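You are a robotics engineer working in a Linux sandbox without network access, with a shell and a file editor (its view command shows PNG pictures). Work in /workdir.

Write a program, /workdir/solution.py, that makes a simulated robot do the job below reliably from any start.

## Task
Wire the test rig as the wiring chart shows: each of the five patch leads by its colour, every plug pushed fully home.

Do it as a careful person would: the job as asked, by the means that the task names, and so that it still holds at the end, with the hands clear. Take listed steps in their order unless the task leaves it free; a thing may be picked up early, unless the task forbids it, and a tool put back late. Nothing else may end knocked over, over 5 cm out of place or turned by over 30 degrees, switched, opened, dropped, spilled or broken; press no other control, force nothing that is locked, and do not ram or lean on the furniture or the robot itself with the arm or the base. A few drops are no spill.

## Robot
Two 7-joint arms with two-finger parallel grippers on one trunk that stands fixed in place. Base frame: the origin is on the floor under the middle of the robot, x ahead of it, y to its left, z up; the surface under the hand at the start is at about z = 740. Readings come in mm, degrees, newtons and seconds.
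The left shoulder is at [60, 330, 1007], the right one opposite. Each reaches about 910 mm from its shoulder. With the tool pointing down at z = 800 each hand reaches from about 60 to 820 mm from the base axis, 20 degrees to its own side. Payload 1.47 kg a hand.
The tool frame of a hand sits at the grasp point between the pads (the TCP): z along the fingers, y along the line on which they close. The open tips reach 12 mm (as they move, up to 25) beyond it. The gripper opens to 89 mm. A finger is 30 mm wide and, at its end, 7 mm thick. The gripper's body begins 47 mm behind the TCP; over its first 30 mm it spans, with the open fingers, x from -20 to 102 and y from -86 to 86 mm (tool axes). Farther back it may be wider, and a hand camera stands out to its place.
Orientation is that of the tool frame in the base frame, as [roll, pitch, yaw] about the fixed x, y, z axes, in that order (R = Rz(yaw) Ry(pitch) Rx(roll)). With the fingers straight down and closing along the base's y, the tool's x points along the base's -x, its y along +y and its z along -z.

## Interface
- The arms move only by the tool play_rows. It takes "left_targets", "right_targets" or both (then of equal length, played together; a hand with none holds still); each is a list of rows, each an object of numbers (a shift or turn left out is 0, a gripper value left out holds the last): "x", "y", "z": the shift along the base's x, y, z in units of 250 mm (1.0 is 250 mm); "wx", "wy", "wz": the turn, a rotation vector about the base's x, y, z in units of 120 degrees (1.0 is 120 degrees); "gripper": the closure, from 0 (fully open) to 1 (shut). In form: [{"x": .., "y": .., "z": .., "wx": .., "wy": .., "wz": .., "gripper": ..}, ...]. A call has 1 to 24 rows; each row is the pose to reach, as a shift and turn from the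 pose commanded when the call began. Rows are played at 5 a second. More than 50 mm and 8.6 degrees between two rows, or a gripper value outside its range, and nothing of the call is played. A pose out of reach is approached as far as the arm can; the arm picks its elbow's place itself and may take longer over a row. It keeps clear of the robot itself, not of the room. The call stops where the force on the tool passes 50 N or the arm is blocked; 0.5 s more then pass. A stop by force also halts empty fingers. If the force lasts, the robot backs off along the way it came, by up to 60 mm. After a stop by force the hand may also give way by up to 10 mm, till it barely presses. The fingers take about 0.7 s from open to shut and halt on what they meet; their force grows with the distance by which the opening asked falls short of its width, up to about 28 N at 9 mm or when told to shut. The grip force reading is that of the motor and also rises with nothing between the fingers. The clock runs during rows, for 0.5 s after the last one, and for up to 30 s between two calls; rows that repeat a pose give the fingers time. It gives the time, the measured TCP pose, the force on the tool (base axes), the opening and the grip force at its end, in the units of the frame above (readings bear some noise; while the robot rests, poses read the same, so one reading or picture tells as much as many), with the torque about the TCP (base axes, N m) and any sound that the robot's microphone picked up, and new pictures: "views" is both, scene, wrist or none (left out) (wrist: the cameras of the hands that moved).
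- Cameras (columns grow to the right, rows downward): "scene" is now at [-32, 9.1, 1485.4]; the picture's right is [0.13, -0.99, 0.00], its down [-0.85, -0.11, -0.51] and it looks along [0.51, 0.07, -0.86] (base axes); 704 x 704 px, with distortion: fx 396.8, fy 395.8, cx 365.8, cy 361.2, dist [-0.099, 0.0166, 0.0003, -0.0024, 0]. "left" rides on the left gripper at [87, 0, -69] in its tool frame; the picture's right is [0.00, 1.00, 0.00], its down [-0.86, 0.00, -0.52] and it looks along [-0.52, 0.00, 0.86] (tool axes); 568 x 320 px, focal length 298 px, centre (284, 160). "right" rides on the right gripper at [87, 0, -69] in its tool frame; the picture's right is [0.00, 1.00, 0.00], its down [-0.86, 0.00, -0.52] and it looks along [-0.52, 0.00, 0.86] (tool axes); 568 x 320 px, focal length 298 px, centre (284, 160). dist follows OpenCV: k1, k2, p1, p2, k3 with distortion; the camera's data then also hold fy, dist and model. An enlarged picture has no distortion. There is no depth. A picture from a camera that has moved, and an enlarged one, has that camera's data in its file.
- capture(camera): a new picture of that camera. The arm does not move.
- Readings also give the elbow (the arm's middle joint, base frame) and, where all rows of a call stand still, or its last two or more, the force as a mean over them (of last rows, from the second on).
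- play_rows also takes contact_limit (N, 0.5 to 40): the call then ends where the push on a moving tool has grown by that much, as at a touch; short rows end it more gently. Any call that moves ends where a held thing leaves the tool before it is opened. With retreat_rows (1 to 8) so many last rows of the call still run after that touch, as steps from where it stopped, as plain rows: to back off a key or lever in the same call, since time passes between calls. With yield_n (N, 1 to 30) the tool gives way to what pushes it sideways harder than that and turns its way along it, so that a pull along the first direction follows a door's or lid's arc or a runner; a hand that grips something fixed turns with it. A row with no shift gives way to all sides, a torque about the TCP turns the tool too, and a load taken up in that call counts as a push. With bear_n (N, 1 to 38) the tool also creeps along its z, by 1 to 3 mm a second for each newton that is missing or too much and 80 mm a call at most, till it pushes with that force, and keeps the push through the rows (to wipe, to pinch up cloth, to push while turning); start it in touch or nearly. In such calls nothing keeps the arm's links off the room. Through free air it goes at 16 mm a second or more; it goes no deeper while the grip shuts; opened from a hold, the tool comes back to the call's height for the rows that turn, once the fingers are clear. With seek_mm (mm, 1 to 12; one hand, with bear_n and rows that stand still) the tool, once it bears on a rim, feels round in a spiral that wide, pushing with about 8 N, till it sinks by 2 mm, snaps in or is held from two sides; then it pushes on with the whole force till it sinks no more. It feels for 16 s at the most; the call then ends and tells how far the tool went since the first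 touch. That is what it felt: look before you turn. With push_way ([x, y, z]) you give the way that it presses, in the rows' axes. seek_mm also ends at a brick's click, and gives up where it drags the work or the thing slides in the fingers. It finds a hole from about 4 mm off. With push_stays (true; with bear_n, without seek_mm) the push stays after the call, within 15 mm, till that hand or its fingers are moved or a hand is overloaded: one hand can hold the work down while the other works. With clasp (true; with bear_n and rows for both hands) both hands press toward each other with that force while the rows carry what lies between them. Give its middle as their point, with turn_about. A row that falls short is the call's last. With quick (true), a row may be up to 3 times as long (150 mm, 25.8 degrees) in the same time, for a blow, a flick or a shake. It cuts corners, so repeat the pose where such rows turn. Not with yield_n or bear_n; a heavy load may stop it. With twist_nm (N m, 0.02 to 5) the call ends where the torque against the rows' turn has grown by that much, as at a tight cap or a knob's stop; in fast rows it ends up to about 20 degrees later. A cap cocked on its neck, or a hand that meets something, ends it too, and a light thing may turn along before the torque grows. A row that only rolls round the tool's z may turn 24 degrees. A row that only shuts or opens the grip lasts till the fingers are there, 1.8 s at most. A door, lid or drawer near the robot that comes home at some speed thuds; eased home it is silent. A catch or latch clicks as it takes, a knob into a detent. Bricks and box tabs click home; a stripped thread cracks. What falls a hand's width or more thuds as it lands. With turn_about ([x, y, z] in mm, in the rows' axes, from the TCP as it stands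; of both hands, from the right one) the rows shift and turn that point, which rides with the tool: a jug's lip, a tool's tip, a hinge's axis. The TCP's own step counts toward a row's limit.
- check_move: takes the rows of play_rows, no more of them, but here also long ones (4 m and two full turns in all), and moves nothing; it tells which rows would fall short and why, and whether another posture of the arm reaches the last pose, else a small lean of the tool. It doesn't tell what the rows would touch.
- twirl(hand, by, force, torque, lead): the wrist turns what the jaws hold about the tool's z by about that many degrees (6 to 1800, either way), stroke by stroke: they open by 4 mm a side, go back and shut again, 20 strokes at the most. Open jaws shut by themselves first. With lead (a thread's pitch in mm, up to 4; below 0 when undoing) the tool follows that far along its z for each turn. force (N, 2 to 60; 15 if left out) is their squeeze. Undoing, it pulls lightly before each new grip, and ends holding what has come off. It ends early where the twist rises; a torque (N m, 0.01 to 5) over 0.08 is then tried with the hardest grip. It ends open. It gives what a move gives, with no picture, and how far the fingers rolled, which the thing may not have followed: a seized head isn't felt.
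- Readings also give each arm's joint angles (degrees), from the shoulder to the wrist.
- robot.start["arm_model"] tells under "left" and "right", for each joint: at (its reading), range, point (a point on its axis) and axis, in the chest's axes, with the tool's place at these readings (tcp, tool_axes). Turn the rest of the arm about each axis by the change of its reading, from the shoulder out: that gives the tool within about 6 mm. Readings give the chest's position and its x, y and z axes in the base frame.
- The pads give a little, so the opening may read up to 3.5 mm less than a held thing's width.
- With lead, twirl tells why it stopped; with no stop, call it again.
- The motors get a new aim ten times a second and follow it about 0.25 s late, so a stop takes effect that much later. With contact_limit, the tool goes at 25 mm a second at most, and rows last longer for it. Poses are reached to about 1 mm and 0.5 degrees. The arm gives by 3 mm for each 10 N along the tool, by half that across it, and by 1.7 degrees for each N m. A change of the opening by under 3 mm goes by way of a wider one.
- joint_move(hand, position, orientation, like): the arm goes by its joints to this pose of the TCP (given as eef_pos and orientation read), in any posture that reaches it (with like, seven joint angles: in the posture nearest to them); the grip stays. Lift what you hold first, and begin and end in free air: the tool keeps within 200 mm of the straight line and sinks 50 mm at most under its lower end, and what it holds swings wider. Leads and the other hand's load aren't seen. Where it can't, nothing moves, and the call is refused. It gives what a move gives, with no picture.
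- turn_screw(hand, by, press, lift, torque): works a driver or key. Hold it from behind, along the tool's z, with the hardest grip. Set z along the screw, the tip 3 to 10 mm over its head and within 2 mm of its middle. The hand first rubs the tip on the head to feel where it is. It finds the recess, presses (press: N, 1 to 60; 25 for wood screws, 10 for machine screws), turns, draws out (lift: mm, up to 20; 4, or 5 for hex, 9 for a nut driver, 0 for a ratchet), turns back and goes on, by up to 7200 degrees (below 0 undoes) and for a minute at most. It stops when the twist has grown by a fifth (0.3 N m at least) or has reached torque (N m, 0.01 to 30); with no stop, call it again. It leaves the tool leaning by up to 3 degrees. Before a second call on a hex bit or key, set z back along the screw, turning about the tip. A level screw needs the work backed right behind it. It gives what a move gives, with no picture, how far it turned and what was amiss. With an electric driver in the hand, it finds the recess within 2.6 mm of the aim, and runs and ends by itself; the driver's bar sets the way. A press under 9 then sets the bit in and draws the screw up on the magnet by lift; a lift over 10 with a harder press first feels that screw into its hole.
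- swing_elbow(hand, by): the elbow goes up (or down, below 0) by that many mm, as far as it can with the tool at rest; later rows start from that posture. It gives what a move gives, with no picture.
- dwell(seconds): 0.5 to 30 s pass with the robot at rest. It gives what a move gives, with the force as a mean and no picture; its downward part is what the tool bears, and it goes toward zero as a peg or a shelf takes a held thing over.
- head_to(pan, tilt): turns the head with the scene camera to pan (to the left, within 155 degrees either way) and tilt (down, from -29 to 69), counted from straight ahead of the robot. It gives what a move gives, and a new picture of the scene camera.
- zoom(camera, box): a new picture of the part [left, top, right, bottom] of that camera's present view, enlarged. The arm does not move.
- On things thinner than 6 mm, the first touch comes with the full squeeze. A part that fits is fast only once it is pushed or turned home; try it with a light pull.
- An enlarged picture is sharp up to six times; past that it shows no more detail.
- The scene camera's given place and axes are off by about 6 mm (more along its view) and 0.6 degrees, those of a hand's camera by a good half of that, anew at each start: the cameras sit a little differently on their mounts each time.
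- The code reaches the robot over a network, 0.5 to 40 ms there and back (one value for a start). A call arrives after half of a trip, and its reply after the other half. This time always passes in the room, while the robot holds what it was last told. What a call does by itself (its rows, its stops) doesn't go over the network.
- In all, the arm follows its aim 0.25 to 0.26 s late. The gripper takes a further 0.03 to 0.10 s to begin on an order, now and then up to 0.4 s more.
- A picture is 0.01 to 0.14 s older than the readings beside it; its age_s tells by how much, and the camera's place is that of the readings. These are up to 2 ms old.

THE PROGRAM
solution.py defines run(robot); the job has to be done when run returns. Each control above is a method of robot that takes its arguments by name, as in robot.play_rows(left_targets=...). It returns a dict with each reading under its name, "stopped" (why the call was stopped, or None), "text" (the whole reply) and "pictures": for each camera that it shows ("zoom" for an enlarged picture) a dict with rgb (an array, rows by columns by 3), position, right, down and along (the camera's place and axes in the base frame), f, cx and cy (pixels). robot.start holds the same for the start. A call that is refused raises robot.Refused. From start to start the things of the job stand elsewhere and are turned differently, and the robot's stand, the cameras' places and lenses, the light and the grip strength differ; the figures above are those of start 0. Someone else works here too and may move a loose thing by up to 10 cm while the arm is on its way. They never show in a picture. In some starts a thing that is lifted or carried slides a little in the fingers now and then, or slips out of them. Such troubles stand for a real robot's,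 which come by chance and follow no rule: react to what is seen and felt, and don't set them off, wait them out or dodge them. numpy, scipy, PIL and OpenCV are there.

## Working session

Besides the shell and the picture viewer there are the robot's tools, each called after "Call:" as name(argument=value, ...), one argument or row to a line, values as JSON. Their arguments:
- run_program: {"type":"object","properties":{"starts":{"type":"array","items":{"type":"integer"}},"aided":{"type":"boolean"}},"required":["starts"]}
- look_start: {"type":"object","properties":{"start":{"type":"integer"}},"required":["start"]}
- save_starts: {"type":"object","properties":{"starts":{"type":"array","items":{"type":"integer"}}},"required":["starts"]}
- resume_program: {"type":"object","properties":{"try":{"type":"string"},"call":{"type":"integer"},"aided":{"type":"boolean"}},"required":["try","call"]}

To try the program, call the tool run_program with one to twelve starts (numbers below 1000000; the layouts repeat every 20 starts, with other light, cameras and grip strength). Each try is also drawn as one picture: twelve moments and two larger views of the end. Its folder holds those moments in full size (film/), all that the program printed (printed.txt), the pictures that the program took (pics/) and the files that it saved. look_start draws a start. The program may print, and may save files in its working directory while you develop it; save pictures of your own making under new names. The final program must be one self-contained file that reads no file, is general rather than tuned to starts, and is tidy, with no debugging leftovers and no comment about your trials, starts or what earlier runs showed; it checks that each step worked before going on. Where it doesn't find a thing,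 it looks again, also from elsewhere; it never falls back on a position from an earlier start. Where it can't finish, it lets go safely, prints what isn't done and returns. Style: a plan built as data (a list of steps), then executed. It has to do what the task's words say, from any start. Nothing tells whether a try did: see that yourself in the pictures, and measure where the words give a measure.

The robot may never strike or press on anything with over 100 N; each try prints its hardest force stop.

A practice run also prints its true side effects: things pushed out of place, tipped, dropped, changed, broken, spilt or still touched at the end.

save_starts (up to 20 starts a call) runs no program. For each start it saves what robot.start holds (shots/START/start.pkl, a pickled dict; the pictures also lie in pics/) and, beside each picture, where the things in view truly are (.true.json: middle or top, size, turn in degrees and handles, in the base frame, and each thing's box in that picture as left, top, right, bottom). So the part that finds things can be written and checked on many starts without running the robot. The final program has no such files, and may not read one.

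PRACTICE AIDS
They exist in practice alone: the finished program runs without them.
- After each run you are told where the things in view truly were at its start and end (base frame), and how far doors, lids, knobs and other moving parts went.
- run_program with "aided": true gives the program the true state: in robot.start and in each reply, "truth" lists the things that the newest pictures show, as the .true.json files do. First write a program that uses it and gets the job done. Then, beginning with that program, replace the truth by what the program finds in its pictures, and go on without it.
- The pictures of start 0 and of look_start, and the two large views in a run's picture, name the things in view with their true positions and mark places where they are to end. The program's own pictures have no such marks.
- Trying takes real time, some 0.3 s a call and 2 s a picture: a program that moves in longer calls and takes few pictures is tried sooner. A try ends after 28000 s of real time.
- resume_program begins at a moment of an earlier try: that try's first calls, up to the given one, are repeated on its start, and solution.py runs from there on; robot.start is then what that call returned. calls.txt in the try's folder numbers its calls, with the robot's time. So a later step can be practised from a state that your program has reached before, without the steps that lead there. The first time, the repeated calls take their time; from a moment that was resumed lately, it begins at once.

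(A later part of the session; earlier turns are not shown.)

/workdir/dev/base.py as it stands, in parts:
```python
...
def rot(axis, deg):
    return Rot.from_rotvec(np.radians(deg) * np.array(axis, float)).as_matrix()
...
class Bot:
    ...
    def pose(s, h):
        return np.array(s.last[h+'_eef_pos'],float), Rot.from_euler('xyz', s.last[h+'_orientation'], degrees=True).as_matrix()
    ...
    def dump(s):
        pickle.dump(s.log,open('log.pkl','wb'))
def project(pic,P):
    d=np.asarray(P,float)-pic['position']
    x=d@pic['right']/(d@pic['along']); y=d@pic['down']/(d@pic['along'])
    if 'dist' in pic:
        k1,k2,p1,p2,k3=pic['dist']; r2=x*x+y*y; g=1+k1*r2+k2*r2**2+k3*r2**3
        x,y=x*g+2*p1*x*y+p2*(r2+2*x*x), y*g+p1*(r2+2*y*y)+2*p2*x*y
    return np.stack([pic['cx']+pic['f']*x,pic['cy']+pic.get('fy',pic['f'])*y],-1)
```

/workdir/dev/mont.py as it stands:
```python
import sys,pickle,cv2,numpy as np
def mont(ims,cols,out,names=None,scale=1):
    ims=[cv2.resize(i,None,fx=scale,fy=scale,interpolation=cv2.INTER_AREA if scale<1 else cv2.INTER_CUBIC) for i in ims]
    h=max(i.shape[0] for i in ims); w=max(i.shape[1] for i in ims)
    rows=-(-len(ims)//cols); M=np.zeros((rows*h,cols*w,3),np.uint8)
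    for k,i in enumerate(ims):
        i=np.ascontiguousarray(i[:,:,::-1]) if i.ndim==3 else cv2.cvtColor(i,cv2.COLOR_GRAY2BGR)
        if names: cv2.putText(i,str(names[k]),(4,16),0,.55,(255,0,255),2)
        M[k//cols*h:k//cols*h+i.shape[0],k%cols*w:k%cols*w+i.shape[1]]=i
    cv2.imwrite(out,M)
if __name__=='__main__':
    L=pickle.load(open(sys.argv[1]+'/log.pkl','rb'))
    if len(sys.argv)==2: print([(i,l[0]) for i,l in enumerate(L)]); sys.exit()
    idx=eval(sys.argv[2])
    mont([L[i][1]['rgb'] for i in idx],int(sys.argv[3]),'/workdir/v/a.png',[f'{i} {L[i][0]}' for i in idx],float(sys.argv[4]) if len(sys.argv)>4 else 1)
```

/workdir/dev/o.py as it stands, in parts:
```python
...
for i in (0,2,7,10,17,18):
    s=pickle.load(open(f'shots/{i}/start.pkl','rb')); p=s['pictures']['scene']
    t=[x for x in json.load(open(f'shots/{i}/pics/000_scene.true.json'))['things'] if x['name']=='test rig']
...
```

Call:
run_program(
  starts=[0,7,17],
  aided=true,
)

```text
start 0: the program ran to its end; ended at 101 s after 73 calls; force stops 0; side effects: none; picture: runs/005_start0/film.png
truly, at the start (base frame, mm): red patch lead middle [458.0, 471.0, 748.0]; red banana plug middle [352.0, 485.0, 751.0], turned -87.0 degrees; red banana plug middle [354.0, 445.0, 751.0], turned -87.0 degrees; black patch lead middle [462.0, 394.0, 748.0]; black banana plug middle [356.0, 409.0, 751.0], turned -87.0 degrees; black banana plug middle [358.0, 369.0, 751.0], turned -87.0 degrees; green patch lead middle [466.0, 319.0, 748.0]; green banana plug middle [360.0, 333.0, 751.0], turned -87.0 degrees; green banana plug middle [362.0, 293.0, 751.0], turned -87.0 degrees; yellow patch lead middle [424.0, -240.0, 748.0]; yellow banana plug middle [321.0, -213.0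, 751.0], turned -94.0 degrees; yellow banana plug middle [319.0, -253.0, 751.0], turned -94.0 degrees; blue patch lead middle [420.0, -316.0, 748.0]; blue banana plug middle [316.0, -289.0, 751.0], turned -94.0 degrees; blue banana plug middle [314.0, -329.0, 751.0], turned -94.0 degrees; test rig middle [470.0, 40.0, 783.0], turned -90.0 degrees
truly, at the end (base frame, mm): red patch lead middle [465.0, 149.0, 834.0]; red banana plug middle [458.0, 212.0, 827.0], turned -91.0 degrees; red banana plug middle [354.0, 77.0, 759.0], turned -37.0 degrees; black patch lead middle [462.0, 394.0, 748.0]; black banana plug middle [356.0, 409.0, 751.0], turned -87.0 degrees; black banana plug middle [358.0, 369.0, 751.0], turned -87.0 degrees; green patch lead middle [466.0, 319.0, 748.0]; green banana plug middle [360.0, 333.0, 751.0], turned -87.0 degrees; green banana plug middle [362.0, 293.0, 751.0], turned -87.0 degrees; yellow patch lead middle [476.0, -70.0, 831.0]; yellow banana plug middle [364.0, -43.0, 761.0], turned -109.0 degrees; yellow banana plug middle [460.0, -124.0, 807.0], turned -91.0 degrees; blue patch lead middle [420.0, -316.0, 748.0]; blue banana plug middle [316.0, -289.0, 751.0], turned -94.0 degrees; blue banana plug middle [314.0, -329.0, 751.0], turned -94.0 degrees; white banana plug middle [309.0, -405.0, 751.0], turned -94.0 degrees
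-1.53, -0.07, 8.41] w 12.8 27.7 q [75, 0, -46, 149, -90, 17, -64] the right tool went since the first touch: [-1.0, -1.8, -17.0] | heard: snap | stopped in row 3 (right hand): it sank and bears again, or is held from two sides; the commanded pose is now the measured one
home [ 439.27688252 -122.          826.99101559]
pull3 80.5 [438.0, -123.6, 826.8] [-180.0, 35.1, 178.6] F [1.25, 1.45, -3.31] w 12.8 28.4 q [75, 0, -46, 149, -90, 17, -65] 
  T pull [([476.0, -79.0, 835.0], None, None, [[516.0, -114.0, 865.0], [536.0, -71.0, 836.0], [383.0, -39.0, 781.0], [383.0, -39.0, 781.0]]), ([365.0, -36.0, 761.0], -132.0, 42, None), ([460.0, -124.0, 807.0], -91.0, 0, None)]
pull6 82.1 [438.2, -123.6, 826.9] [-180.0, 34.9, 178.5] F [0.44, 1.13, -6.45] w 12.8 27.9 q [74, 0, -46, 149, -90, 17, -65] 
  T pull [([476.0, -79.0, 835.0], None, None, [[516.0, -114.0, 865.0], [536.0, -70.0, 836.0], [383.0, -39.0, 781.0], [383.0, -39.0, 781.0]]), ([365.0, -36.0, 761.0], -132.0, 42, None), ([460.0, -124.0, 807.0], -91.0, 0, None)]
pull9 83.6 [438.0, -123.5, 827.6] [-180.0, 34.7, 178.5] F [-0.37, 1.12, -8.91] w 12.8 28.2 q [74, 0, -46, 149, -89, 17, -66] 
  T pull [([476.0, -79.0, 835.0], None, None, [[516.0, -114.0, 865.0], [536.0, -70.0, 836.0], [383.0, -39.0, 781.0], [383.0, -39.0, 781.0]]), ([365.0, -36.0, 761.0], -132.0, 42, None), ([460.0, -124.0, 808.0], -91.0, 1, None)]
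pull12 85.1 [438.3, -123.5, 833.5] [180.0, 34.8, 178.4] F [-1.9, 0.32, -7.48] w 12.8 28.3 q [74, -2, -46, 149, -87, 18, -68] 
  T pull [([476.0, -78.0, 837.0], None, None, [[516.0, -113.0, 869.0], [535.0, -71.0, 837.0], [383.0, -39.0, 781.0], [383.0, -39.0, 781.0]]), ([365.0, -36.0, 761.0], -132.0, 42, None), ([460.0, -124.0, 813.0], -92.0, 0, None)]
seek 94.0 [435.8, -124.0, 823.5] [179.8, 43.5, 178.9] F [-2.22, -0.01, 9.17] w 13.3 27.5 q [75, 0, -42, 150, -110, 24, -42] the right tool went since the first touch: [-2.6, -0.5, -8.5] | stopped in row 3 (right hand): it sank and bears again, or is held from two sides; the commanded pose is now the measured one
  T out [([476.0, -70.0, 831.0], None, None, [[459.0, -124.0, 844.0], [512.0, -103.0, 858.0], [524.0, -44.0, 823.0], [382.0, -43.0, 782.0]]), ([364.0, -43.0, 761.0], -109.0, 42, None), ([460.0, -124.0, 807.0], -91.0, 1, None)]
  T after [([476.0, -70.0, 831.0], None, None, [[459.0, -124.0, 844.0], [512.0, -103.0, 858.0], [524.0, -44.0, 823.0], [382.0, -43.0, 782.0]]), ([364.0, -43.0, 761.0], -109.0, 42, None), ([460.0, -124.0, 807.0], -91.0, 1, None)]

start 7: the program ran to its end; ended at 100 s after 70 calls; force stops 0; side effects: none; picture: runs/005_start7/film.png
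truly, at the start (base frame, mm): red patch lead middle [420.0, 381.0, 748.0]; red banana plug middle [314.0, 384.0, 751.0], turned -81.0 degrees; red banana plug middle [320.0, 345.0, 751.0], turned -81.0 degrees; black patch lead middle [432.0, 305.0, 748.0]; black banana plug middle [325.0, 309.0, 751.0], turned -81.0 degrees; black banana plug middle [331.0, 270.0, 751.0], turned -81.0 degrees; green patch lead middle [443.0, 230.0, 748.0]; green banana plug middle [337.0, 234.0, 751.0], turned -81.0 degrees; green banana plug middle [343.0, 194.0, 751.0], turned -81.0 degrees; yellow patch lead middle [428.0, -381.0, 748.0]; yellow banana plug middle [337.0, -324.0, 751.0], turned -111.0 degrees; yellow banana plug middle [323.0, -362.0, 751.0], turned -111.0 degrees; blue patch lead middle [401.0, -452.0, 748.0]; blue banana plug middle [310.0, -395.0, 751.0], turned -111.0 degrees; blue banana plug middle [296.0, -433.0, 751.0], turned -111.0 degrees; test rig middle [418.0, -66.0, 783.0], turned -90.0 degrees
truly, at the end (base frame, mm): red patch lead middle [430.0, 49.0, 836.0]; red banana plug middle [406.0, 106.0, 827.0], turned -91.0 degrees; red banana plug middle [321.0, 15.0, 757.0], turned -76.0 degrees; black patch lead middle [432.0, 305.0, 748.0]; black banana plug middle [325.0, 309.0, 751.0], turned -81.0 degrees; black banana plug middle [331.0, 270.0, 751.0], turned -81.0 degrees; green patch lead middle [443.0, 230.0, 748.0]; green banana plug middle [337.0, 234.0, 751.0], turned -81.0 degrees; green banana plug middle [343.0, 194.0, 751.0], turned -81.0 degrees; yellow patch lead middle [476.0, -194.0, 815.0]; yellow banana plug middle [361.0, -175.0, 807.0], turned -81.0 degrees; yellow banana plug middle [406.0, -233.0, 808.0], turned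 -80.0 degrees; blue patch lead middle [401.0, -452.0, 748.0]; blue banana plug middle [310.0, -395.0, 751.0], turned -111.0 degrees; blue banana plug middle [296.0, -433.0, 751.0], turned -111.0 degrees; white banana plug middle [283.0, -467.0, 751.0], turned -111.0 degrees
.0, 1, None)]
  T down4 [([350.0, -110.0, 925.0], None, None, [[272.0, -138.0, 949.0], [392.0, -100.0, 946.0], [380.0, -79.0, 897.0], [272.0, -138.0, 949.0]]), ([354.0, -149.0, 808.0], -175.0, 64, None), ([271.0, -138.0, 922.0], -89.0, 1, None)]
 71.0 [387.1, -226.9, 873.9] [-179.9, 32.1, 179.9] F [-1.2, 0.6, -0.7] w 13.2 27.1 q [12, -30, 1, 173, -48, 9, -121] 
  T near [([460.0, -206.0, 862.0], None, None, [[510.0, -231.0, 877.0], [516.0, -211.0, 850.0], [387.0, -162.0, 811.0], [410.0, -227.0, 880.0]]), ([361.0, -158.0, 805.0], -151.0, 78, None), ([410.0, -227.0, 853.0], -90.0, 1, None)]
 72.8 [387.8, -227.4, 847.7] [-179.8, 32.1, 179.9] F [0.9, -0.1, 0.0] w 13.2 27.0 q [-7, -24, 18, 172, -60, -1, -109] 
 74.2 [387.9, -227.3, 843.5] [179.5, 31.7, -179.9] F [-0.4, -0.3, 0.3] w 13.2 26.6 q [-11, -22, 20, 171, -62, -3, -108] stopped in row 3 (right hand): the force on the tool changed by as much as was asked; the commanded pose now lies on the row's line, as far along as the tool got
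seek 87.1 [390.4, -227.6, 834.5] [179.2, 32.6, 179.6] F [-1.46, -0.52, 9.41] w 12.7 27.3 q [-37, -25, 45, 170, -66, -13, -100] the right tool went since the first touch: [1.6, -0.4, -8.5] | stopped in row 3 (right hand): it sank and bears again, or is held from two sides; the commanded pose is now the measured one
home [ 387.27688252 -228.          826.99101559]
pull3 88.6 [390.9, -227.6, 843.6] [179.2, 32.7, 179.6] F [-0.4, -0.09, 0.31] w 12.7 27.0 q [-20, -22, 27, 169, -73, -6, -97] 
  T pull [([473.0, -200.0, 832.0], None, None, [[425.0, -228.0, 848.0], [531.0, -213.0, 815.0], [526.0, -180.0, 816.0], [385.0, -172.0, 813.0]]), ([360.0, -170.0, 805.0], -96.0, 72, None), ([408.0, -227.0, 827.0], -90.0, 39, None)]
seek 93.3 [389.7, -229.6, 829.1] [179.2, 32.4, 179.6] F [-1.54, -0.57, 8.8] w 12.7 26.5 q [-44, -26, 52, 170, -65, -17, -100] the right tool went since the first touch: [-1.8, -2.3, -4.9] | stopped in row 3 (right hand): it sank and bears again, or is held from two sides; the commanded pose is now the measured one
  T out [([476.0, -194.0, 815.0], None, None, [[430.0, -242.0, 819.0], [530.0, -186.0, 790.0], [531.0, -163.0, 805.0], [387.0, -176.0, 814.0]]), ([361.0, -175.0, 807.0], -81.0, 75, None), ([406.0, -233.0, 808.0], -80.0, 66, None)]
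  T after [([476.0, -194.0, 815.0], None, None, [[430.0, -242.0, 819.0], [530.0, -186.0, 790.0], [531.0, -163.0, 805.0], [387.0, -176.0, 814.0]]), ([361.0, -175.0, 807.0], -81.0, 75, None), ([406.0, -233.0, 808.0], -80.0, 66, None)]

start 17: the program ran to its end; ended at 95 s after 74 calls; force stops 0; side effects: none; picture: runs/005_start17/film.png
truly, at the start (base frame, mm): red patch lead middle [460.0, 315.0, 748.0]; red banana plug middle [354.0, 332.0, 751.0], turned -88.0 degrees; red banana plug middle [356.0, 292.0, 751.0], turned -88.0 degrees; black patch lead middle [463.0, 239.0, 748.0]; black banana plug middle [357.0, 256.0, 751.0], turned -88.0 degrees; black banana plug middle [358.0, 216.0, 751.0], turned -88.0 degrees; green patch lead middle [465.0, 163.0, 748.0]; green banana plug middle [360.0, 180.0, 751.0], turned -88.0 degrees; green banana plug middle [361.0, 140.0, 751.0], turned -88.0 degrees; yellow patch lead middle [452.0, -380.0, 748.0]; yellow banana plug middle [348.0, -359.0, 751.0], turned -90.0 degrees; yellow banana plug middle [347.0, -399.0, 751.0], turned -90.0 degrees; blue patch lead middle [452.0, -456.0, 748.0]; blue banana plug middle [347.0, -435.0, 751.0], turned -90.0 degrees; blue banana plug middle [347.0, -475.0, 751.0], turned -90.0 degrees; test rig middle [459.0, -112.0, 783.0], turned -91.0 degrees
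truly, at the end (base frame, mm): red patch lead middle [475.0, 2.0, 836.0]; red banana plug middle [451.0, 60.0, 827.0], turned -89.0 degrees; red banana plug middle [364.0, -33.0, 757.0], turned -77.0 degrees; black patch lead middle [463.0, 239.0, 748.0]; black banana plug middle [357.0, 256.0, 751.0], turned -88.0 degrees; black banana plug middle [358.0, 216.0, 751.0], turned -88.0 degrees; green patch lead middle [465.0, 163.0, 748.0]; green banana plug middle [360.0, 180.0, 751.0], turned -88.0 degrees; green banana plug middle [361.0, 140.0, 751.0], turned -88.0 degrees; yellow patch lead middle [468.0, -229.0, 833.0]; yellow banana plug middle [358.0, -184.0, 755.0], turned -138.0 degrees; yellow banana plug middle [446.0, -276.0, 807.0], turned -90.0 degrees; blue patch lead middle [452.0, -456.0, 748.0]; blue banana plug middle [347.0, -435.0, 751.0], turned -90.0 degrees; blue banana plug middle [347.0, -475.0, 751.0], turned -90.0 degrees; white banana plug middle [347.0, -511.0, 751.0], turned -90.0 degrees
, -40, 157, -133, 8, -50] 
  T pull [([469.0, -228.0, 833.0], None, None, [[501.0, -265.0, 874.0], [527.0, -225.0, 846.0], [381.0, -185.0, 768.0], [381.0, -185.0, 768.0]]), ([358.0, -184.0, 755.0], -142.0, 60, None), ([446.0, -276.0, 807.0], -91.0, 0, None)]
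pull6 78.6 [424.0, -275.9, 825.6] [179.7, 36.5, 179.3] F [0.95, 0.31, -6.4] w 12.8 27.3 q [39, -10, -40, 157, -132, 8, -51] 
  T pull [([469.0, -228.0, 833.0], None, None, [[501.0, -266.0, 874.0], [527.0, -225.0, 846.0], [381.0, -185.0, 768.0], [381.0, -185.0, 768.0]]), ([358.0, -184.0, 755.0], -141.0, 60, None), ([446.0, -276.0, 807.0], -91.0, 0, None)]
pull9 80.1 [424.0, -276.0, 826.5] [179.7, 36.4, 179.3] F [-0.29, -0.19, -7.88] w 12.8 27.8 q [39, -11, -39, 157, -132, 8, -51] 
  T pull [([469.0, -228.0, 833.0], None, None, [[501.0, -265.0, 875.0], [527.0, -225.0, 846.0], [381.0, -185.0, 768.0], [381.0, -185.0, 768.0]]), ([358.0, -184.0, 755.0], -141.0, 60, None), ([446.0, -276.0, 808.0], -91.0, 0, None)]
pull12 81.6 [424.1, -276.1, 832.1] [179.6, 36.5, 179.3] F [-1.49, -0.11, -7.27] w 12.8 27.5 q [36, -12, -38, 157, -129, 7, -55] 
  T pull [([469.0, -228.0, 835.0], None, None, [[501.0, -264.0, 878.0], [527.0, -225.0, 846.0], [381.0, -185.0, 768.0], [381.0, -185.0, 768.0]]), ([358.0, -184.0, 755.0], -140.0, 60, None), ([446.0, -276.0, 813.0], -91.0, 0, None)]
pull15 83.2 [424.2, -276.0, 854.1] [179.7, 36.8, 179.3] F [-1.34, 0.08, -0.38] w 12.8 27.7 q [26, -17, -30, 160, -114, 6, -73] heard: pop
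  T pull [([469.0, -228.0, 841.0], None, None, [[500.0, -260.0, 889.0], [521.0, -221.0, 841.0], [381.0, -185.0, 768.0], [381.0, -185.0, 768.0]]), ([358.0, -184.0, 755.0], -140.0, 60, None), ([446.0, -276.0, 836.0], -91.0, 0, None)]
seek 88.4 [422.8, -276.0, 824.1] [179.8, 39.9, 179.6] F [-1.68, -0.28, 6.35] w 12.8 27.5 q [43, -12, -42, 158, -141, 12, -41] the right tool went since the first touch: [-0.9, 0.0, -7.1] | heard: snap | stopped in row 3 (right hand): it sank and bears again, or is held from two sides; the commanded pose is now the measured one
  T out [([468.0, -229.0, 833.0], None, None, [[499.0, -266.0, 875.0], [523.0, -219.0, 840.0], [381.0, -185.0, 768.0], [381.0, -185.0, 768.0]]), ([358.0, -184.0, 755.0], -138.0, 60, None), ([446.0, -276.0, 807.0], -90.0, 1, None)]
  T after [([468.0, -229.0, 833.0], None, None, [[499.0, -266.0, 875.0], [523.0, -219.0, 840.0], [381.0, -185.0, 768.0], [381.0, -185.0, 768.0]]), ([358.0, -184.0, 755.0], -138.0, 60, None), ([446.0, -276.0, 807.0], -90.0, 1, None)]
```

```bash
cd /workdir; for s in 7; do grep -v "^{" runs/005_start$s/printed.txt | sed -e 's/None, None, \[\[[^)]*)/)/; s/, None)/)/g; s/\.0//g' | cut -c1-210 | head -36; done; python3 - <<'EOF'
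import sys; sys.path.insert(0,'dev')
from mont import *
ims=[];n=[]
for s in (0,7,17):
    L=pickle.load(open(f'runs/005_start{s}/log.pkl','rb'))
    for l in L:
        if l[0]=='after': ims.append(l[1]['rgb']); n.append(s)
mont(ims,3,'v/a.png',n,.8)
EOF
```

```text
 10 [334.8, 387.6, 774.7] [-179.9, -58, -171] F [0.5, -0.2, 1.7] w 28.9 0.2 q [116, -58, -121, 113, -32, 101, -148] stopped in row 4 (left hand): the force on the tool changed by as much as was asked; the comma
 12.3 [334.8, 387.6, 774.6] [-179.9, -58.1, -171] F [02, 08, 0.61] w 12.7 27.5 q [116, -58, -121, 113, -32, 101, -148] 
  T lift1 [([414, 389, 790], ), ([313, 384, 848], -81, 90), ([319, 342, 754], -78, 90)]
 18.1 [301.7, 367.2, 1061.9] [-179.9, 32.1, -179.8] F [0.1, -07, -0.22] w 12.7 27.2 q [42, -92, -22, 159, -41, 84, -149] 
  T lift2 [([394, 367, 998], ), ([325, 367, 1040], -90, 0), ([435, 345, 829], 64, 9)]
 23.3 [247.6, 15.8, 1062.1] [179.8, 32.1, 179.8] F [0, -04, -09] w 12.7 26.7 q [50, -34, 21, 138, -20, 64, -104] 
  T over [([316, 27, 987], ), ([271, 16, 1041], -90, 1), ([321, 24, 811], 65, 4)]
  T down1 [([318, 24, 958], ), ([271, 16, 1010], -90, 0), ([322, 15, 783], 60, 4)]
  T down2 [([326, 25, 938], ), ([272, 16, 981], -90, 1), ([324, 12, 768], 57, 10)]
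  T down3 [([339, 27, 925], ), ([272, 16, 950], -90, 1), ([329, 12, 767], 52, 21)]
  T down4 [([347, 21, 912], ), ([270, 16, 921], -90, 1), ([331, 9, 765], 32, 29)]
 31 [386.1, 105.9, 894.8] [180, 31.9, -180] F [0.8, -0.5, 0.6] w 12.7 26.6 q [29, -20, 9, 158, -46, 23, -101] 
  T near [([430, 52, 862], ), ([409, 106, 873], -90, 1), ([328, 12, 760], -30, 47)]
 32.8 [385.4, 106.3, 868.9] [180, 31.9, -180] F [-0.1, 0.5, 0.1] w 12.7 27 q [25, -15, 12, 158, -56, 19, -92] 
 34.1 [385.2, 105.6, 864.7] [180, 31.9, -180] F [-0.4, 0.6, 0.5] w 12.7 26.7 q [24, -15, 13, 158, -58, 18, -90] stopped in row 3 (left hand): the force on the tool changed by as much as was asked; the commanded
seek 39.9 [381.3, 106.7, 847.3] [-179.9, 35.1, 179.6] F [-1.58, 15, 7.75] w 12.7 26.7 q [20, -12, 17, 158, -76, 17, -73] the left tool went since the first touch: [-3.8, 1.1, -17] | heard: snap | stopped in row
home [385.27688252 106.         846.99101559]
  T out [([430, 49, 837], ), ([405, 106, 827], -91, 1), ([321, 14, 757], -76, 55)]
  T after [([430, 49, 837], ), ([405, 106, 827], -91, 1), ([321, 14, 757], -76, 55)]
 53.5 [341.1, -370.7, 774.1] [-179.4, -57.7, 158] F [01, 03, 02] w 13.2 27.3 q [114, -55, -123, 114, -24, 95, -144] 
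  T lift1 [([418, -389, 791], ), ([336, -323, 753], -119, 90), ([322, -361, 850], -110, 90)]
 59.4 [310.6, -349.6, 1062.9] [-179.8, 32.1, 179.8] F [-07, 0, -0.24] w 13.2 27.1 q [40, -87, -21, 159, -39, 79, -148] 
  T lift2 [([371, -365, 989], ), ([363, -362, 814], 101, 9), ([333, -350, 1042], -90, 1)]
 63.3 [248.8, -138.4, 1061.4] [179.9, 32.1, 180] F [07, 0.19, -0.34] w 13.2 27.3 q [51, -61, 12, 154, -18, 70, -118] 
  T over [([326, -161, 995], ), ([350, -177, 823], 103, 13), ([271, -139, 1041], -90, 1)]
  T down1 [([341, -160, 985], ), ([355, -167, 822], 116, 17), ([271, -138, 1011], -90, 1)]
  T down2 [([353, -145, 969], ), ([360, -160, 819], 144, 34), ([270, -139, 981], -90, 1)]
  T down3 [([354, -129, 952], ), ([358, -154, 816], 169, 44), ([270, -138, 952], -90, 1)]
  T down4 [([350, -110, 925], ), ([354, -149, 808], -175, 64), ([271, -138, 922], -89, 1)]
 71 [387.1, -226.9, 873.9] [-179.9, 32.1, 179.9] F [-1.2, 0.6, -0.7] w 13.2 27.1 q [12, -30, 1, 173, -48, 9, -121] 
  T near [([460, -206, 862], ), ([361, -158, 805], -151, 78), ([410, -227, 853], -90, 1)]
 72.8 [387.8, -227.4, 847.7] [-179.8, 32.1, 179.9] F [0.9, -0.1, 0] w 13.2 27 q [-7, -24, 18, 172, -60, -1, -109] 
 74.2 [387.9, -227.3, 843.5] [179.5, 31.7, -179.9] F [-0.4, -0.3, 0.3] w 13.2 26.6 q [-11, -22, 20, 171, -62, -3, -108] stopped in row 3 (right hand): the force on the tool changed by as much as was asked; the 
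seek 87.1 [390.4, -227.6, 834.5] [179.2, 32.6, 179.6] F [-1.46, -0.52, 9.41] w 12.7 27.3 q [-37, -25, 45, 170, -66, -13, -100] the right tool went since the first touch: [1.6, -0.4, -8.5] | stopped in row 3 (ri
home [ 387.27688252 -228.          826.99101559]
pull3 88.6 [390.9, -227.6, 843.6] [179.2, 32.7, 179.6] F [-0.4, -09, 0.31] w 12.7 27 q [-20, -22, 27, 169, -73, -6, -97] 
```

View /workdir/v/a.png

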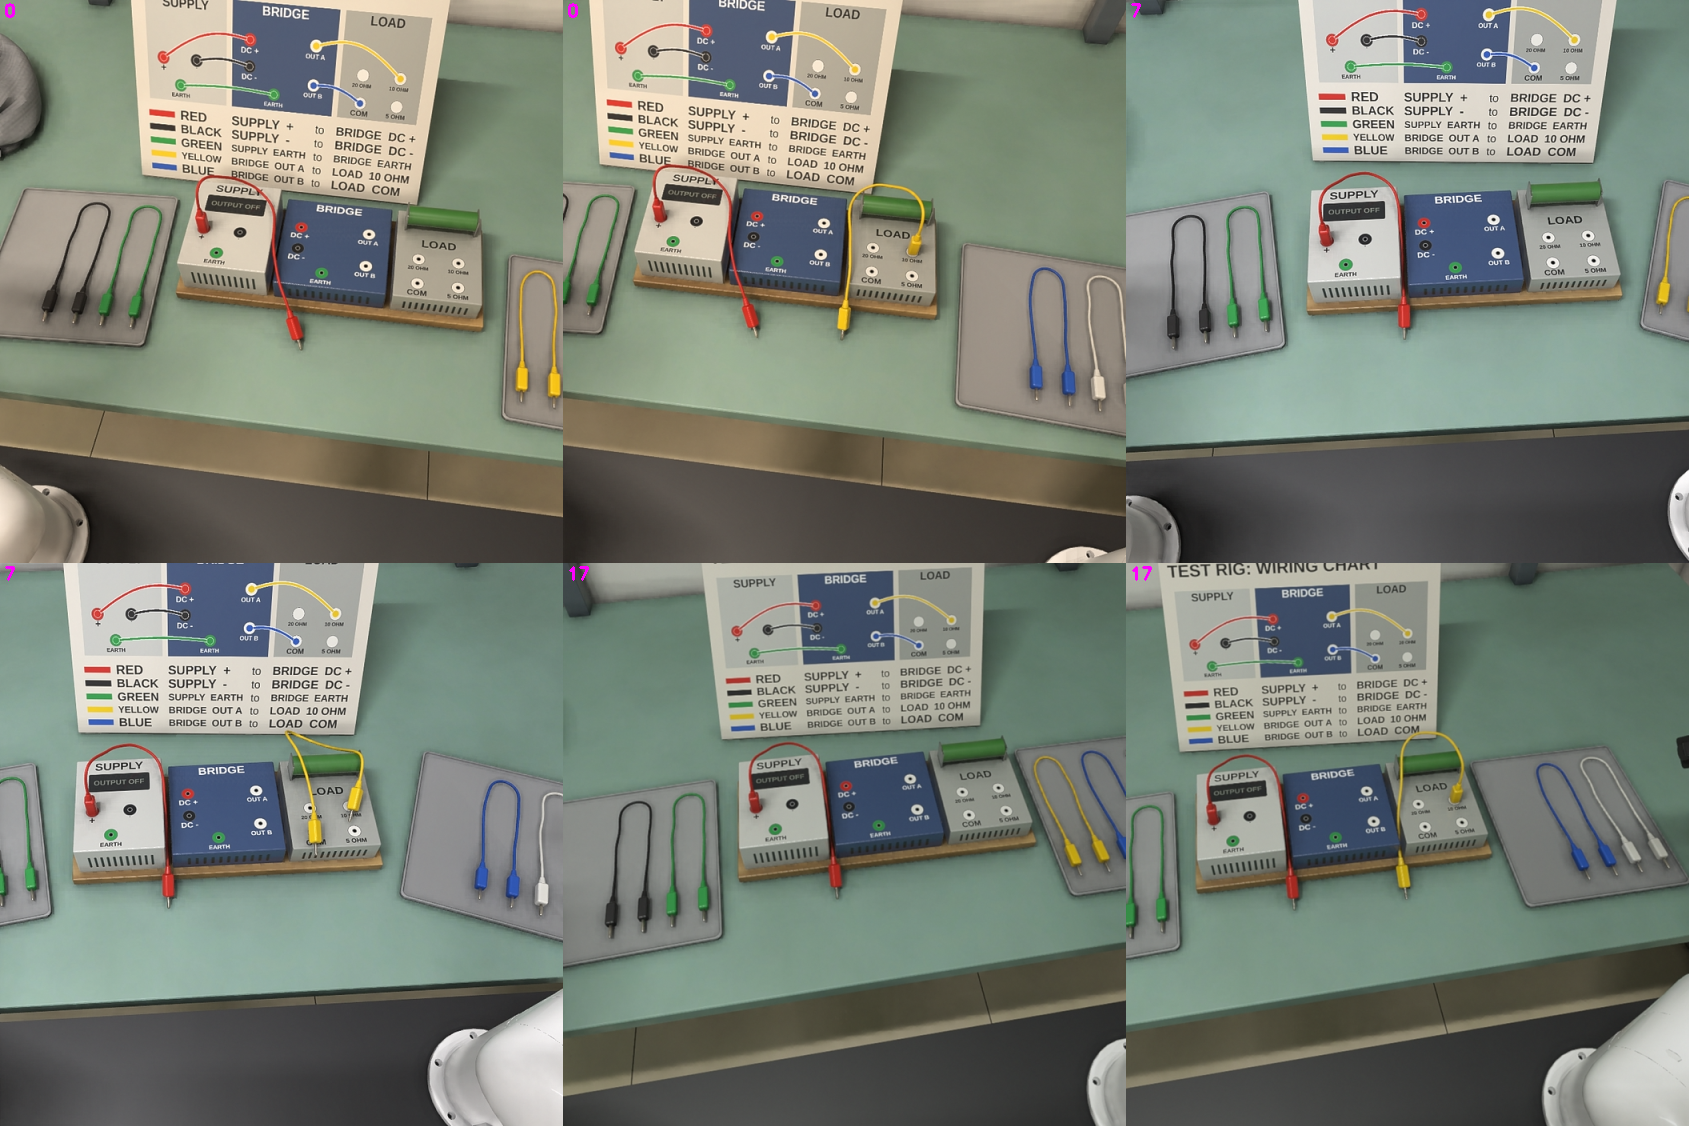

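```bash
cd /workdir; cat > dev/ba.py <<'EOF'
import sys; sys.path.insert(0,'dev')
from base import *
from mont import mont
from scipy.optimize import least_squares
from scipy.signal import fftconvolve
SOCK={'S+':(-12,172,815),'S-':(-12,124,815),'SE':(-48,148,815),'B+':(22,50,795),'B-':(-13,50,795),'BE':(-48,14,795),'OA':(22,-42,795),'OB':(-30,-42,795),'20':(-10,-110,795),'10':(-10,-162,795),'COM':(-48,-110,795),'5':(-48,-162,795)}
def ortho(p,c,half,step):
    g=np.arange(-half,half+step/2,step)
    X,Y=np.meshgrid(c[0]+g,c[1]+g,indexing='ij')
    uv=project(p,np.stack([X,Y,0*X+c[2]],-1)).astype(np.float32)-.5
    return cv2.remap(p['rgb'],uv[...,0],uv[...,1],cv2.INTER_CUBIC,borderMode=cv2.BORDER_REPLICATE),g
def ring(o,step,radii):
    f=cv2.GaussianBlur(np.sqrt(o.astype(np.float32)),(0,0),.35/step)
    gx=cv2.Sobel(f,cv2.CV_32F,0,1)/8/step; gy=cv2.Sobel(f,cv2.CV_32F,1,0)/8/step
    G=((gx+1j*gy)**2).sum(2); G=G/(np.abs(G)+.5**2)
    n=int((max(radii)+1.5)/step); a,b=np.mgrid[-n:n+1,-n:n+1]*step; r=np.hypot(a,b)
    K=sum(np.exp(-.5*((r-R)/.45)**2)/np.exp(-.5*((r-R)/.45)**2).sum() for R in radii)/len(radii)*np.exp(-2j*np.arctan2(b,a))
    return fftconvolve(G,K,'same').real
L=pickle.load(open('runs/002_start0/log.pkl','rb'))
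obs=[];ims=[]
for i in (5,7,9,11,13,15):
    p=L[i][1]
    for k,(n,s) in enumerate(SOCK.items()):
        c=np.array(s,float)+[470,40,0]; u=project(p,c)
        if not(20<u[0]<548 and 15<u[1]<200): continue
        o,g=ortho(p,c,18,.2); S=ring(o,.2,[7.9]); a,b=np.unravel_index(S.argmax(),S.shape)
        da=(S[a+1,b]-S[a-1,b])/2/(2*S[a,b]-S[a+1,b]-S[a-1,b]); db=(S[a,b+1]-S[a,b-1])/2/(2*S[a,b]-S[a,b+1]-S[a,b-1])
        q=c+[g[a]+.2*da,g[b]+.2*db,0]
        obs.append((i,k,project(p,q),S.max()))
        if i in(5,9): 
            o=o.copy(); cv2.circle(o,(b,a),40,(255,0,255),1); ims.append(o)
print(np.round([o[3] for o in obs],2))
mont(ims,10,'v/a.png')
def cam(p,x):
    B=np.stack([p['right'],p['down'],p['along']],1); B2=B@Rot.from_rotvec(np.radians(x[3:6])).as_matrix()
    return dict(p,position=p['position']+B@x[:3],right=B2[:,0],down=B2[:,1],along=B2[:,2],f=p['f']*(1+x[6]/100))
S0=np.array(list(SOCK.values()),float)+[470,40,0]
def res(x):
    S=S0.copy(); S[:,:2]+=x[9:].reshape(-1,2); S[:3,2]+=x[7]; S[3:,2]+=x[8]
    C={i:cam(L[i][1],x) for i in (5,7,9,11,13,15)}
    return np.r_[np.concatenate([project(C[i],S[k])-u for i,k,u,_ in obs])/.2,x[:3]/3,x[3:6]/.4,x[6]/.3]
r=least_squares(res,np.zeros(33),loss='soft_l1')
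print(r.x[:9].round(2),np.sqrt(np.diag(np.linalg.inv(r.jac.T@r.jac)))[:9].round(2)); print('rms',np.sqrt(np.mean(r.fun[:-7]**2))*.2)
for n,s in zip(SOCK,S0[:,:2]-[470,40]+r.x[9:].reshape(-1,2)): print(n,s.round(2))
for i in (5,7,9,11,13,15): print(i,np.mean([r.fun[2*j:2*j+2]*.2 for j,o in enumerate(obs) if o[0]==i],0).round(2))
EOF
python3 dev/ba.py
```

```text
[0.98 0.96 0.95 0.96 0.91 0.91 0.97 0.97 0.93 0.94 0.93 0.91 0.78 0.89
 0.93 0.96 0.97 0.96 0.87 0.9  0.97 0.95 0.86 0.86 0.88 0.87 0.94 0.93
 0.79 0.85 0.94 0.96 0.75 0.66 0.81 0.95 0.9  0.97 0.97 0.85 0.85 0.85
 0.86 0.89 0.88 0.92 0.96 0.67 0.71 0.77 0.8 ]
[-0.77  1.52 -4.06  0.    0.09  0.23 -0.05 -0.71 -1.06] [3.05 0.67 0.58 0.11 0.03 0.02 0.28 0.28 0.27]
rms 0.27371375226562944
S+ [-13.01 172.92]
S- [-12.92 125.02]
SE [-48.93 149.03]
B+ [21.17 49.16]
B- [-13.76  49.11]
BE [-48.81  13.11]
OA [ 21.13 -42.75]
OB [-30.88 -42.81]
20 [ -11.   -110.81]
10 [ -10.98 -162.73]
COM [ -48.92 -110.74]
5 [ -48.92 -162.65]
5 [0.1  0.15]
7 [-0.33 -0.04]
9 [-0.06 -0.02]
11 [ 0.27 -0.21]
13 [ 0.2  -0.15]
15 [-0.36  0.43]
```

View /workdir/v/a.png

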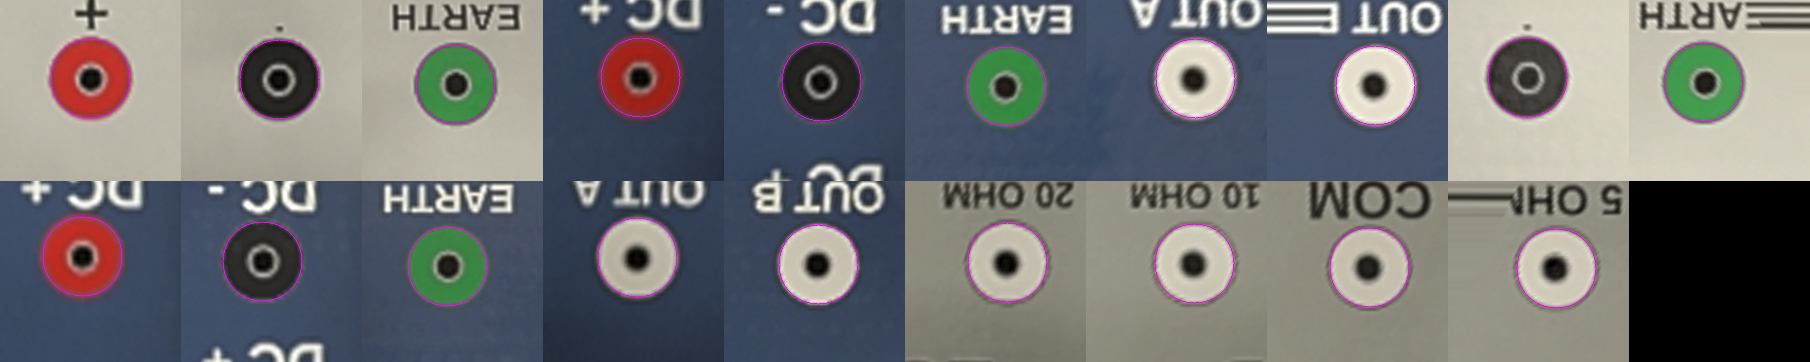

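```bash
cd /workdir; python3 - <<'EOF'
import sys; sys.path.insert(0,'dev')
from mont import *
L=pickle.load(open('runs/005_start17/log.pkl','rb'))
a=[l for l in L if l[0]=='after'][1][1]
s=pickle.load(open('shots/5/start.pkl','rb'))['pictures']['scene']
L2=pickle.load(open('runs/002_start0/log.pkl','rb'))
b=cv2.resize(L2[0][1]['rgb'][130:310,235:455],None,fx=4,fy=4,interpolation=cv2.INTER_CUBIC)
mont([a['rgb'],b],2,'v/a.png')
pickle.dump((a,L2[0][1]),open('v/ch.pkl','wb'))
EOF
```

```text
(no output)
```

View /workdir/v/a.png

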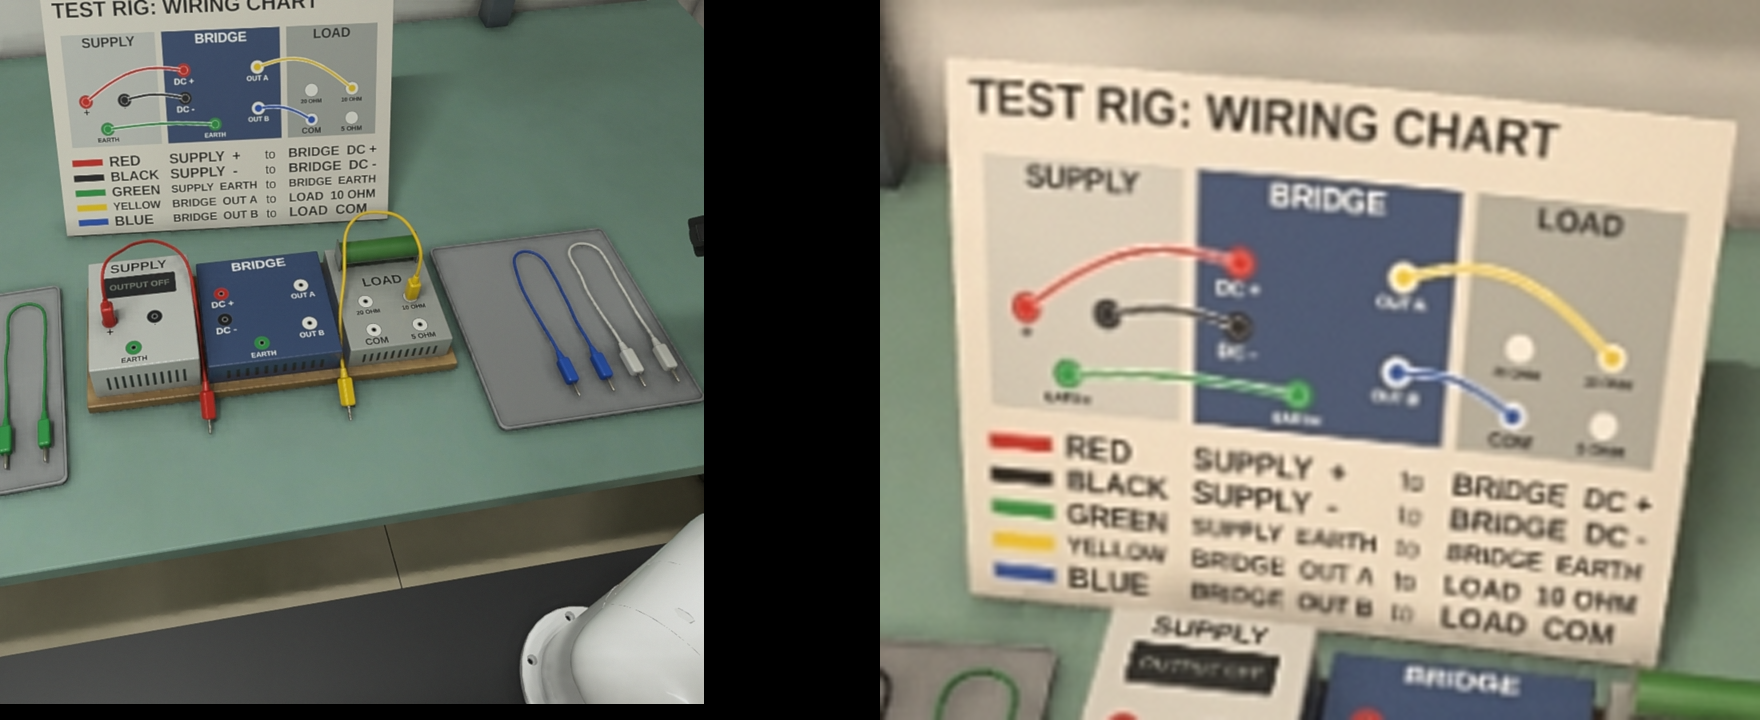

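```bash
cd /workdir; cat > dev/ch.py <<'EOF'
import sys; sys.path.insert(0,'dev')
from base import *
from scipy.optimize import least_squares
a,b=pickle.load(open('v/ch.pkl','rb'))
S=np.array([(-12,172),(-12,124),(-48,148),(22,48),(-13,48),(-48,12),(22,-44),(-30,-44),(-10,-112),(-10,-164),(-48,-112),(-48,-164)],float)
cv=lambda q:(np.array(q,float)-[880,0]+.5)/4+[235,130]
db=cv([(1026,307),(1107,314),(1068,373),(1240,262),(1238,326),(1298,394),(1403,277),(1396,372),(1519,348),(1612,358),(1512,416),(1602,426)])
cb=cv([(947,59),(1737,123),(971,593),(1660,668)]); rb=cv([(1199,169),(1464,191),(1193,423),(1441,446)])
da=np.array([(86,102),(124,100),(108,129),(184,70),(185,98),(215,124),(257,67),(258,108),(311,90),(352,88),(312,119),(351,117)])+.5
ca=np.array([(67,236),(387,218)])+.5
def W(pose,lean,uv):
    uv=np.array(uv,float); l=np.radians(lean)
    return np.stack([uv[:,0]*np.sin(l),uv[:,1],uv[:,0]*np.cos(l)],1)@rot([0,0,1],pose[2]).T+[pose[0],pose[1],742]
def res(x):
    pa,pb=x[:3],x[3:6]; lean,w,h,sx,sy,o,oy,r0,r1,r2,r3=x[6:]
    D=np.c_[S[:,0]*sx+o,S[:,1]*sy+oy]; C=[(h,w),(h,-w),(0,w),(0,-w)]; Rr=[(r1,r2),(r1,r3),(r0,r2),(r0,r3)]
    return np.r_[(project(b,W(pb,lean,D))-db).ravel()*2,(project(b,W(pb,lean,C))-cb).ravel()*2,(project(b,W(pb,lean,Rr))-rb).ravel()*2,(project(a,W(pa,lean,D))-da).ravel(),(project(a,W(pa,lean,C[2:]))-ca).ravel()]
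r=least_squares(res,[600,-100,0,600,100,0,20,210,300,1,1,180,0,110,240,70,-70]); print(r.x.round(2),np.abs(r.fun).max(),r.fun.std())
EOF
python3 dev/ch.py
cat > dev/col.py <<'EOF'
import sys,json; sys.path.insert(0,'dev')
from base import *
from mont import mont
# plug crops from hand cameras in all starts
ims=[];nm=[]
for i in range(20):
    s=pickle.load(open(f'shots/{i}/start.pkl','rb')); out=[]
    for c in ('left','right'):
        p=s['pictures'][c]
        done=set()
        for t in json.load(open(f'shots/{i}/pics/000_{c}.true.json'))['things']:
            if 'plug' in t['name'] and t['name'] not in done:
                u=project(p,np.array(t['centre'])+[7,0,3]).astype(int)
                if 12<u[0]<556 and 12<u[1]<200:
                    w=p['rgb'][u[1]-10:u[1]+10,u[0]-12:u[0]+12].reshape(-1,3).astype(float); done.add(t['name'])
                    n=t['name'].split()[0]; R,G,B=w.T
                    f={'red':R-G,'green':G-R,'blue':B-R,'yellow':G-B,'black':-G,'white':G}[n]
                    o=np.argsort(-f); out.append(f"{n[:3]}{np.median(w[o[:90]],0).astype(int).tolist()} bg{np.median(w[o[-200:]],0).astype(int).tolist()}".replace(', ',','))
    if out: print(i,' '.join(out))
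EOF
python3 dev/col.py
```

```text
[ 6.0777e+02 -9.2370e+01 -4.3600e+00  6.1309e+02  1.5103e+02 -8.4000e-01
  2.7870e+01  2.1273e+02  3.0596e+02  9.9000e-01  9.8000e-01  1.8768e+02
  4.3000e-01  1.1853e+02  2.5845e+02  7.2870e+01 -7.3060e+01] 3.8871605436089 1.5082168511970955
3 red[213,72,69] bg[106,108,114] bla[31,33,36] bg[113,118,125] gre[80,164,104] bg[114,121,127] yel[189,193,42] bg[95,119,132] blu[39,90,205] bg[95,120,141]
4 red[206,61,53] bg[129,127,125] bla[28,27,26] bg[127,126,124] gre[65,143,78] bg[122,122,120] yel[239,196,32] bg[116,113,109] blu[51,89,179] bg[114,111,113]
5 gre[68,140,79] bg[108,111,107]
7 gre[55,122,63] bg[87,84,82] yel[212,170,27] bg[104,99,96] blu[46,78,154] bg[102,99,99]
8 red[154,48,44] bg[87,85,88] bla[21,21,21] bg[91,91,93] gre[54,110,65] bg[84,84,86] yel[242,194,36] bg[119,113,112] blu[52,89,181] bg[120,117,120]
9 red[171,53,47] bg[73,72,72] bla[25,25,25] bg[87,89,89] gre[60,133,74] bg[98,101,101] gre[53,120,59] bg[85,81,76] yel[212,166,22] bg[111,104,98] blu[42,72,143] bg[104,98,96]
11 red[202,72,69] bg[118,120,124] bla[44,45,47] bg[118,121,125] gre[76,151,94] bg[113,118,121]
13 red[175,55,48] bg[101,97,96] bla[33,31,30] bg[107,104,103] gre[66,134,76] bg[112,110,109] yel[220,188,35] bg[110,111,110] blu[48,87,178] bg[106,108,113]
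14 red[188,62,56] bg[101,102,102] bla[25,26,25] bg[98,100,100] gre[66,135,79] bg[100,103,103] gre[54,127,68] bg[78,83,82] yel[235,204,35] bg[113,117,112] blu[51,93,185] bg[107,112,114]
15 red[201,74,68] bg[122,120,119] bla[33,32,31] bg[113,115,115] gre[64,139,77] bg[99,104,100]
17 red[233,74,63] bg[139,134,126] bla[39,36,33] bg[142,137,130] gre[88,171,95] bg[148,144,136]
```

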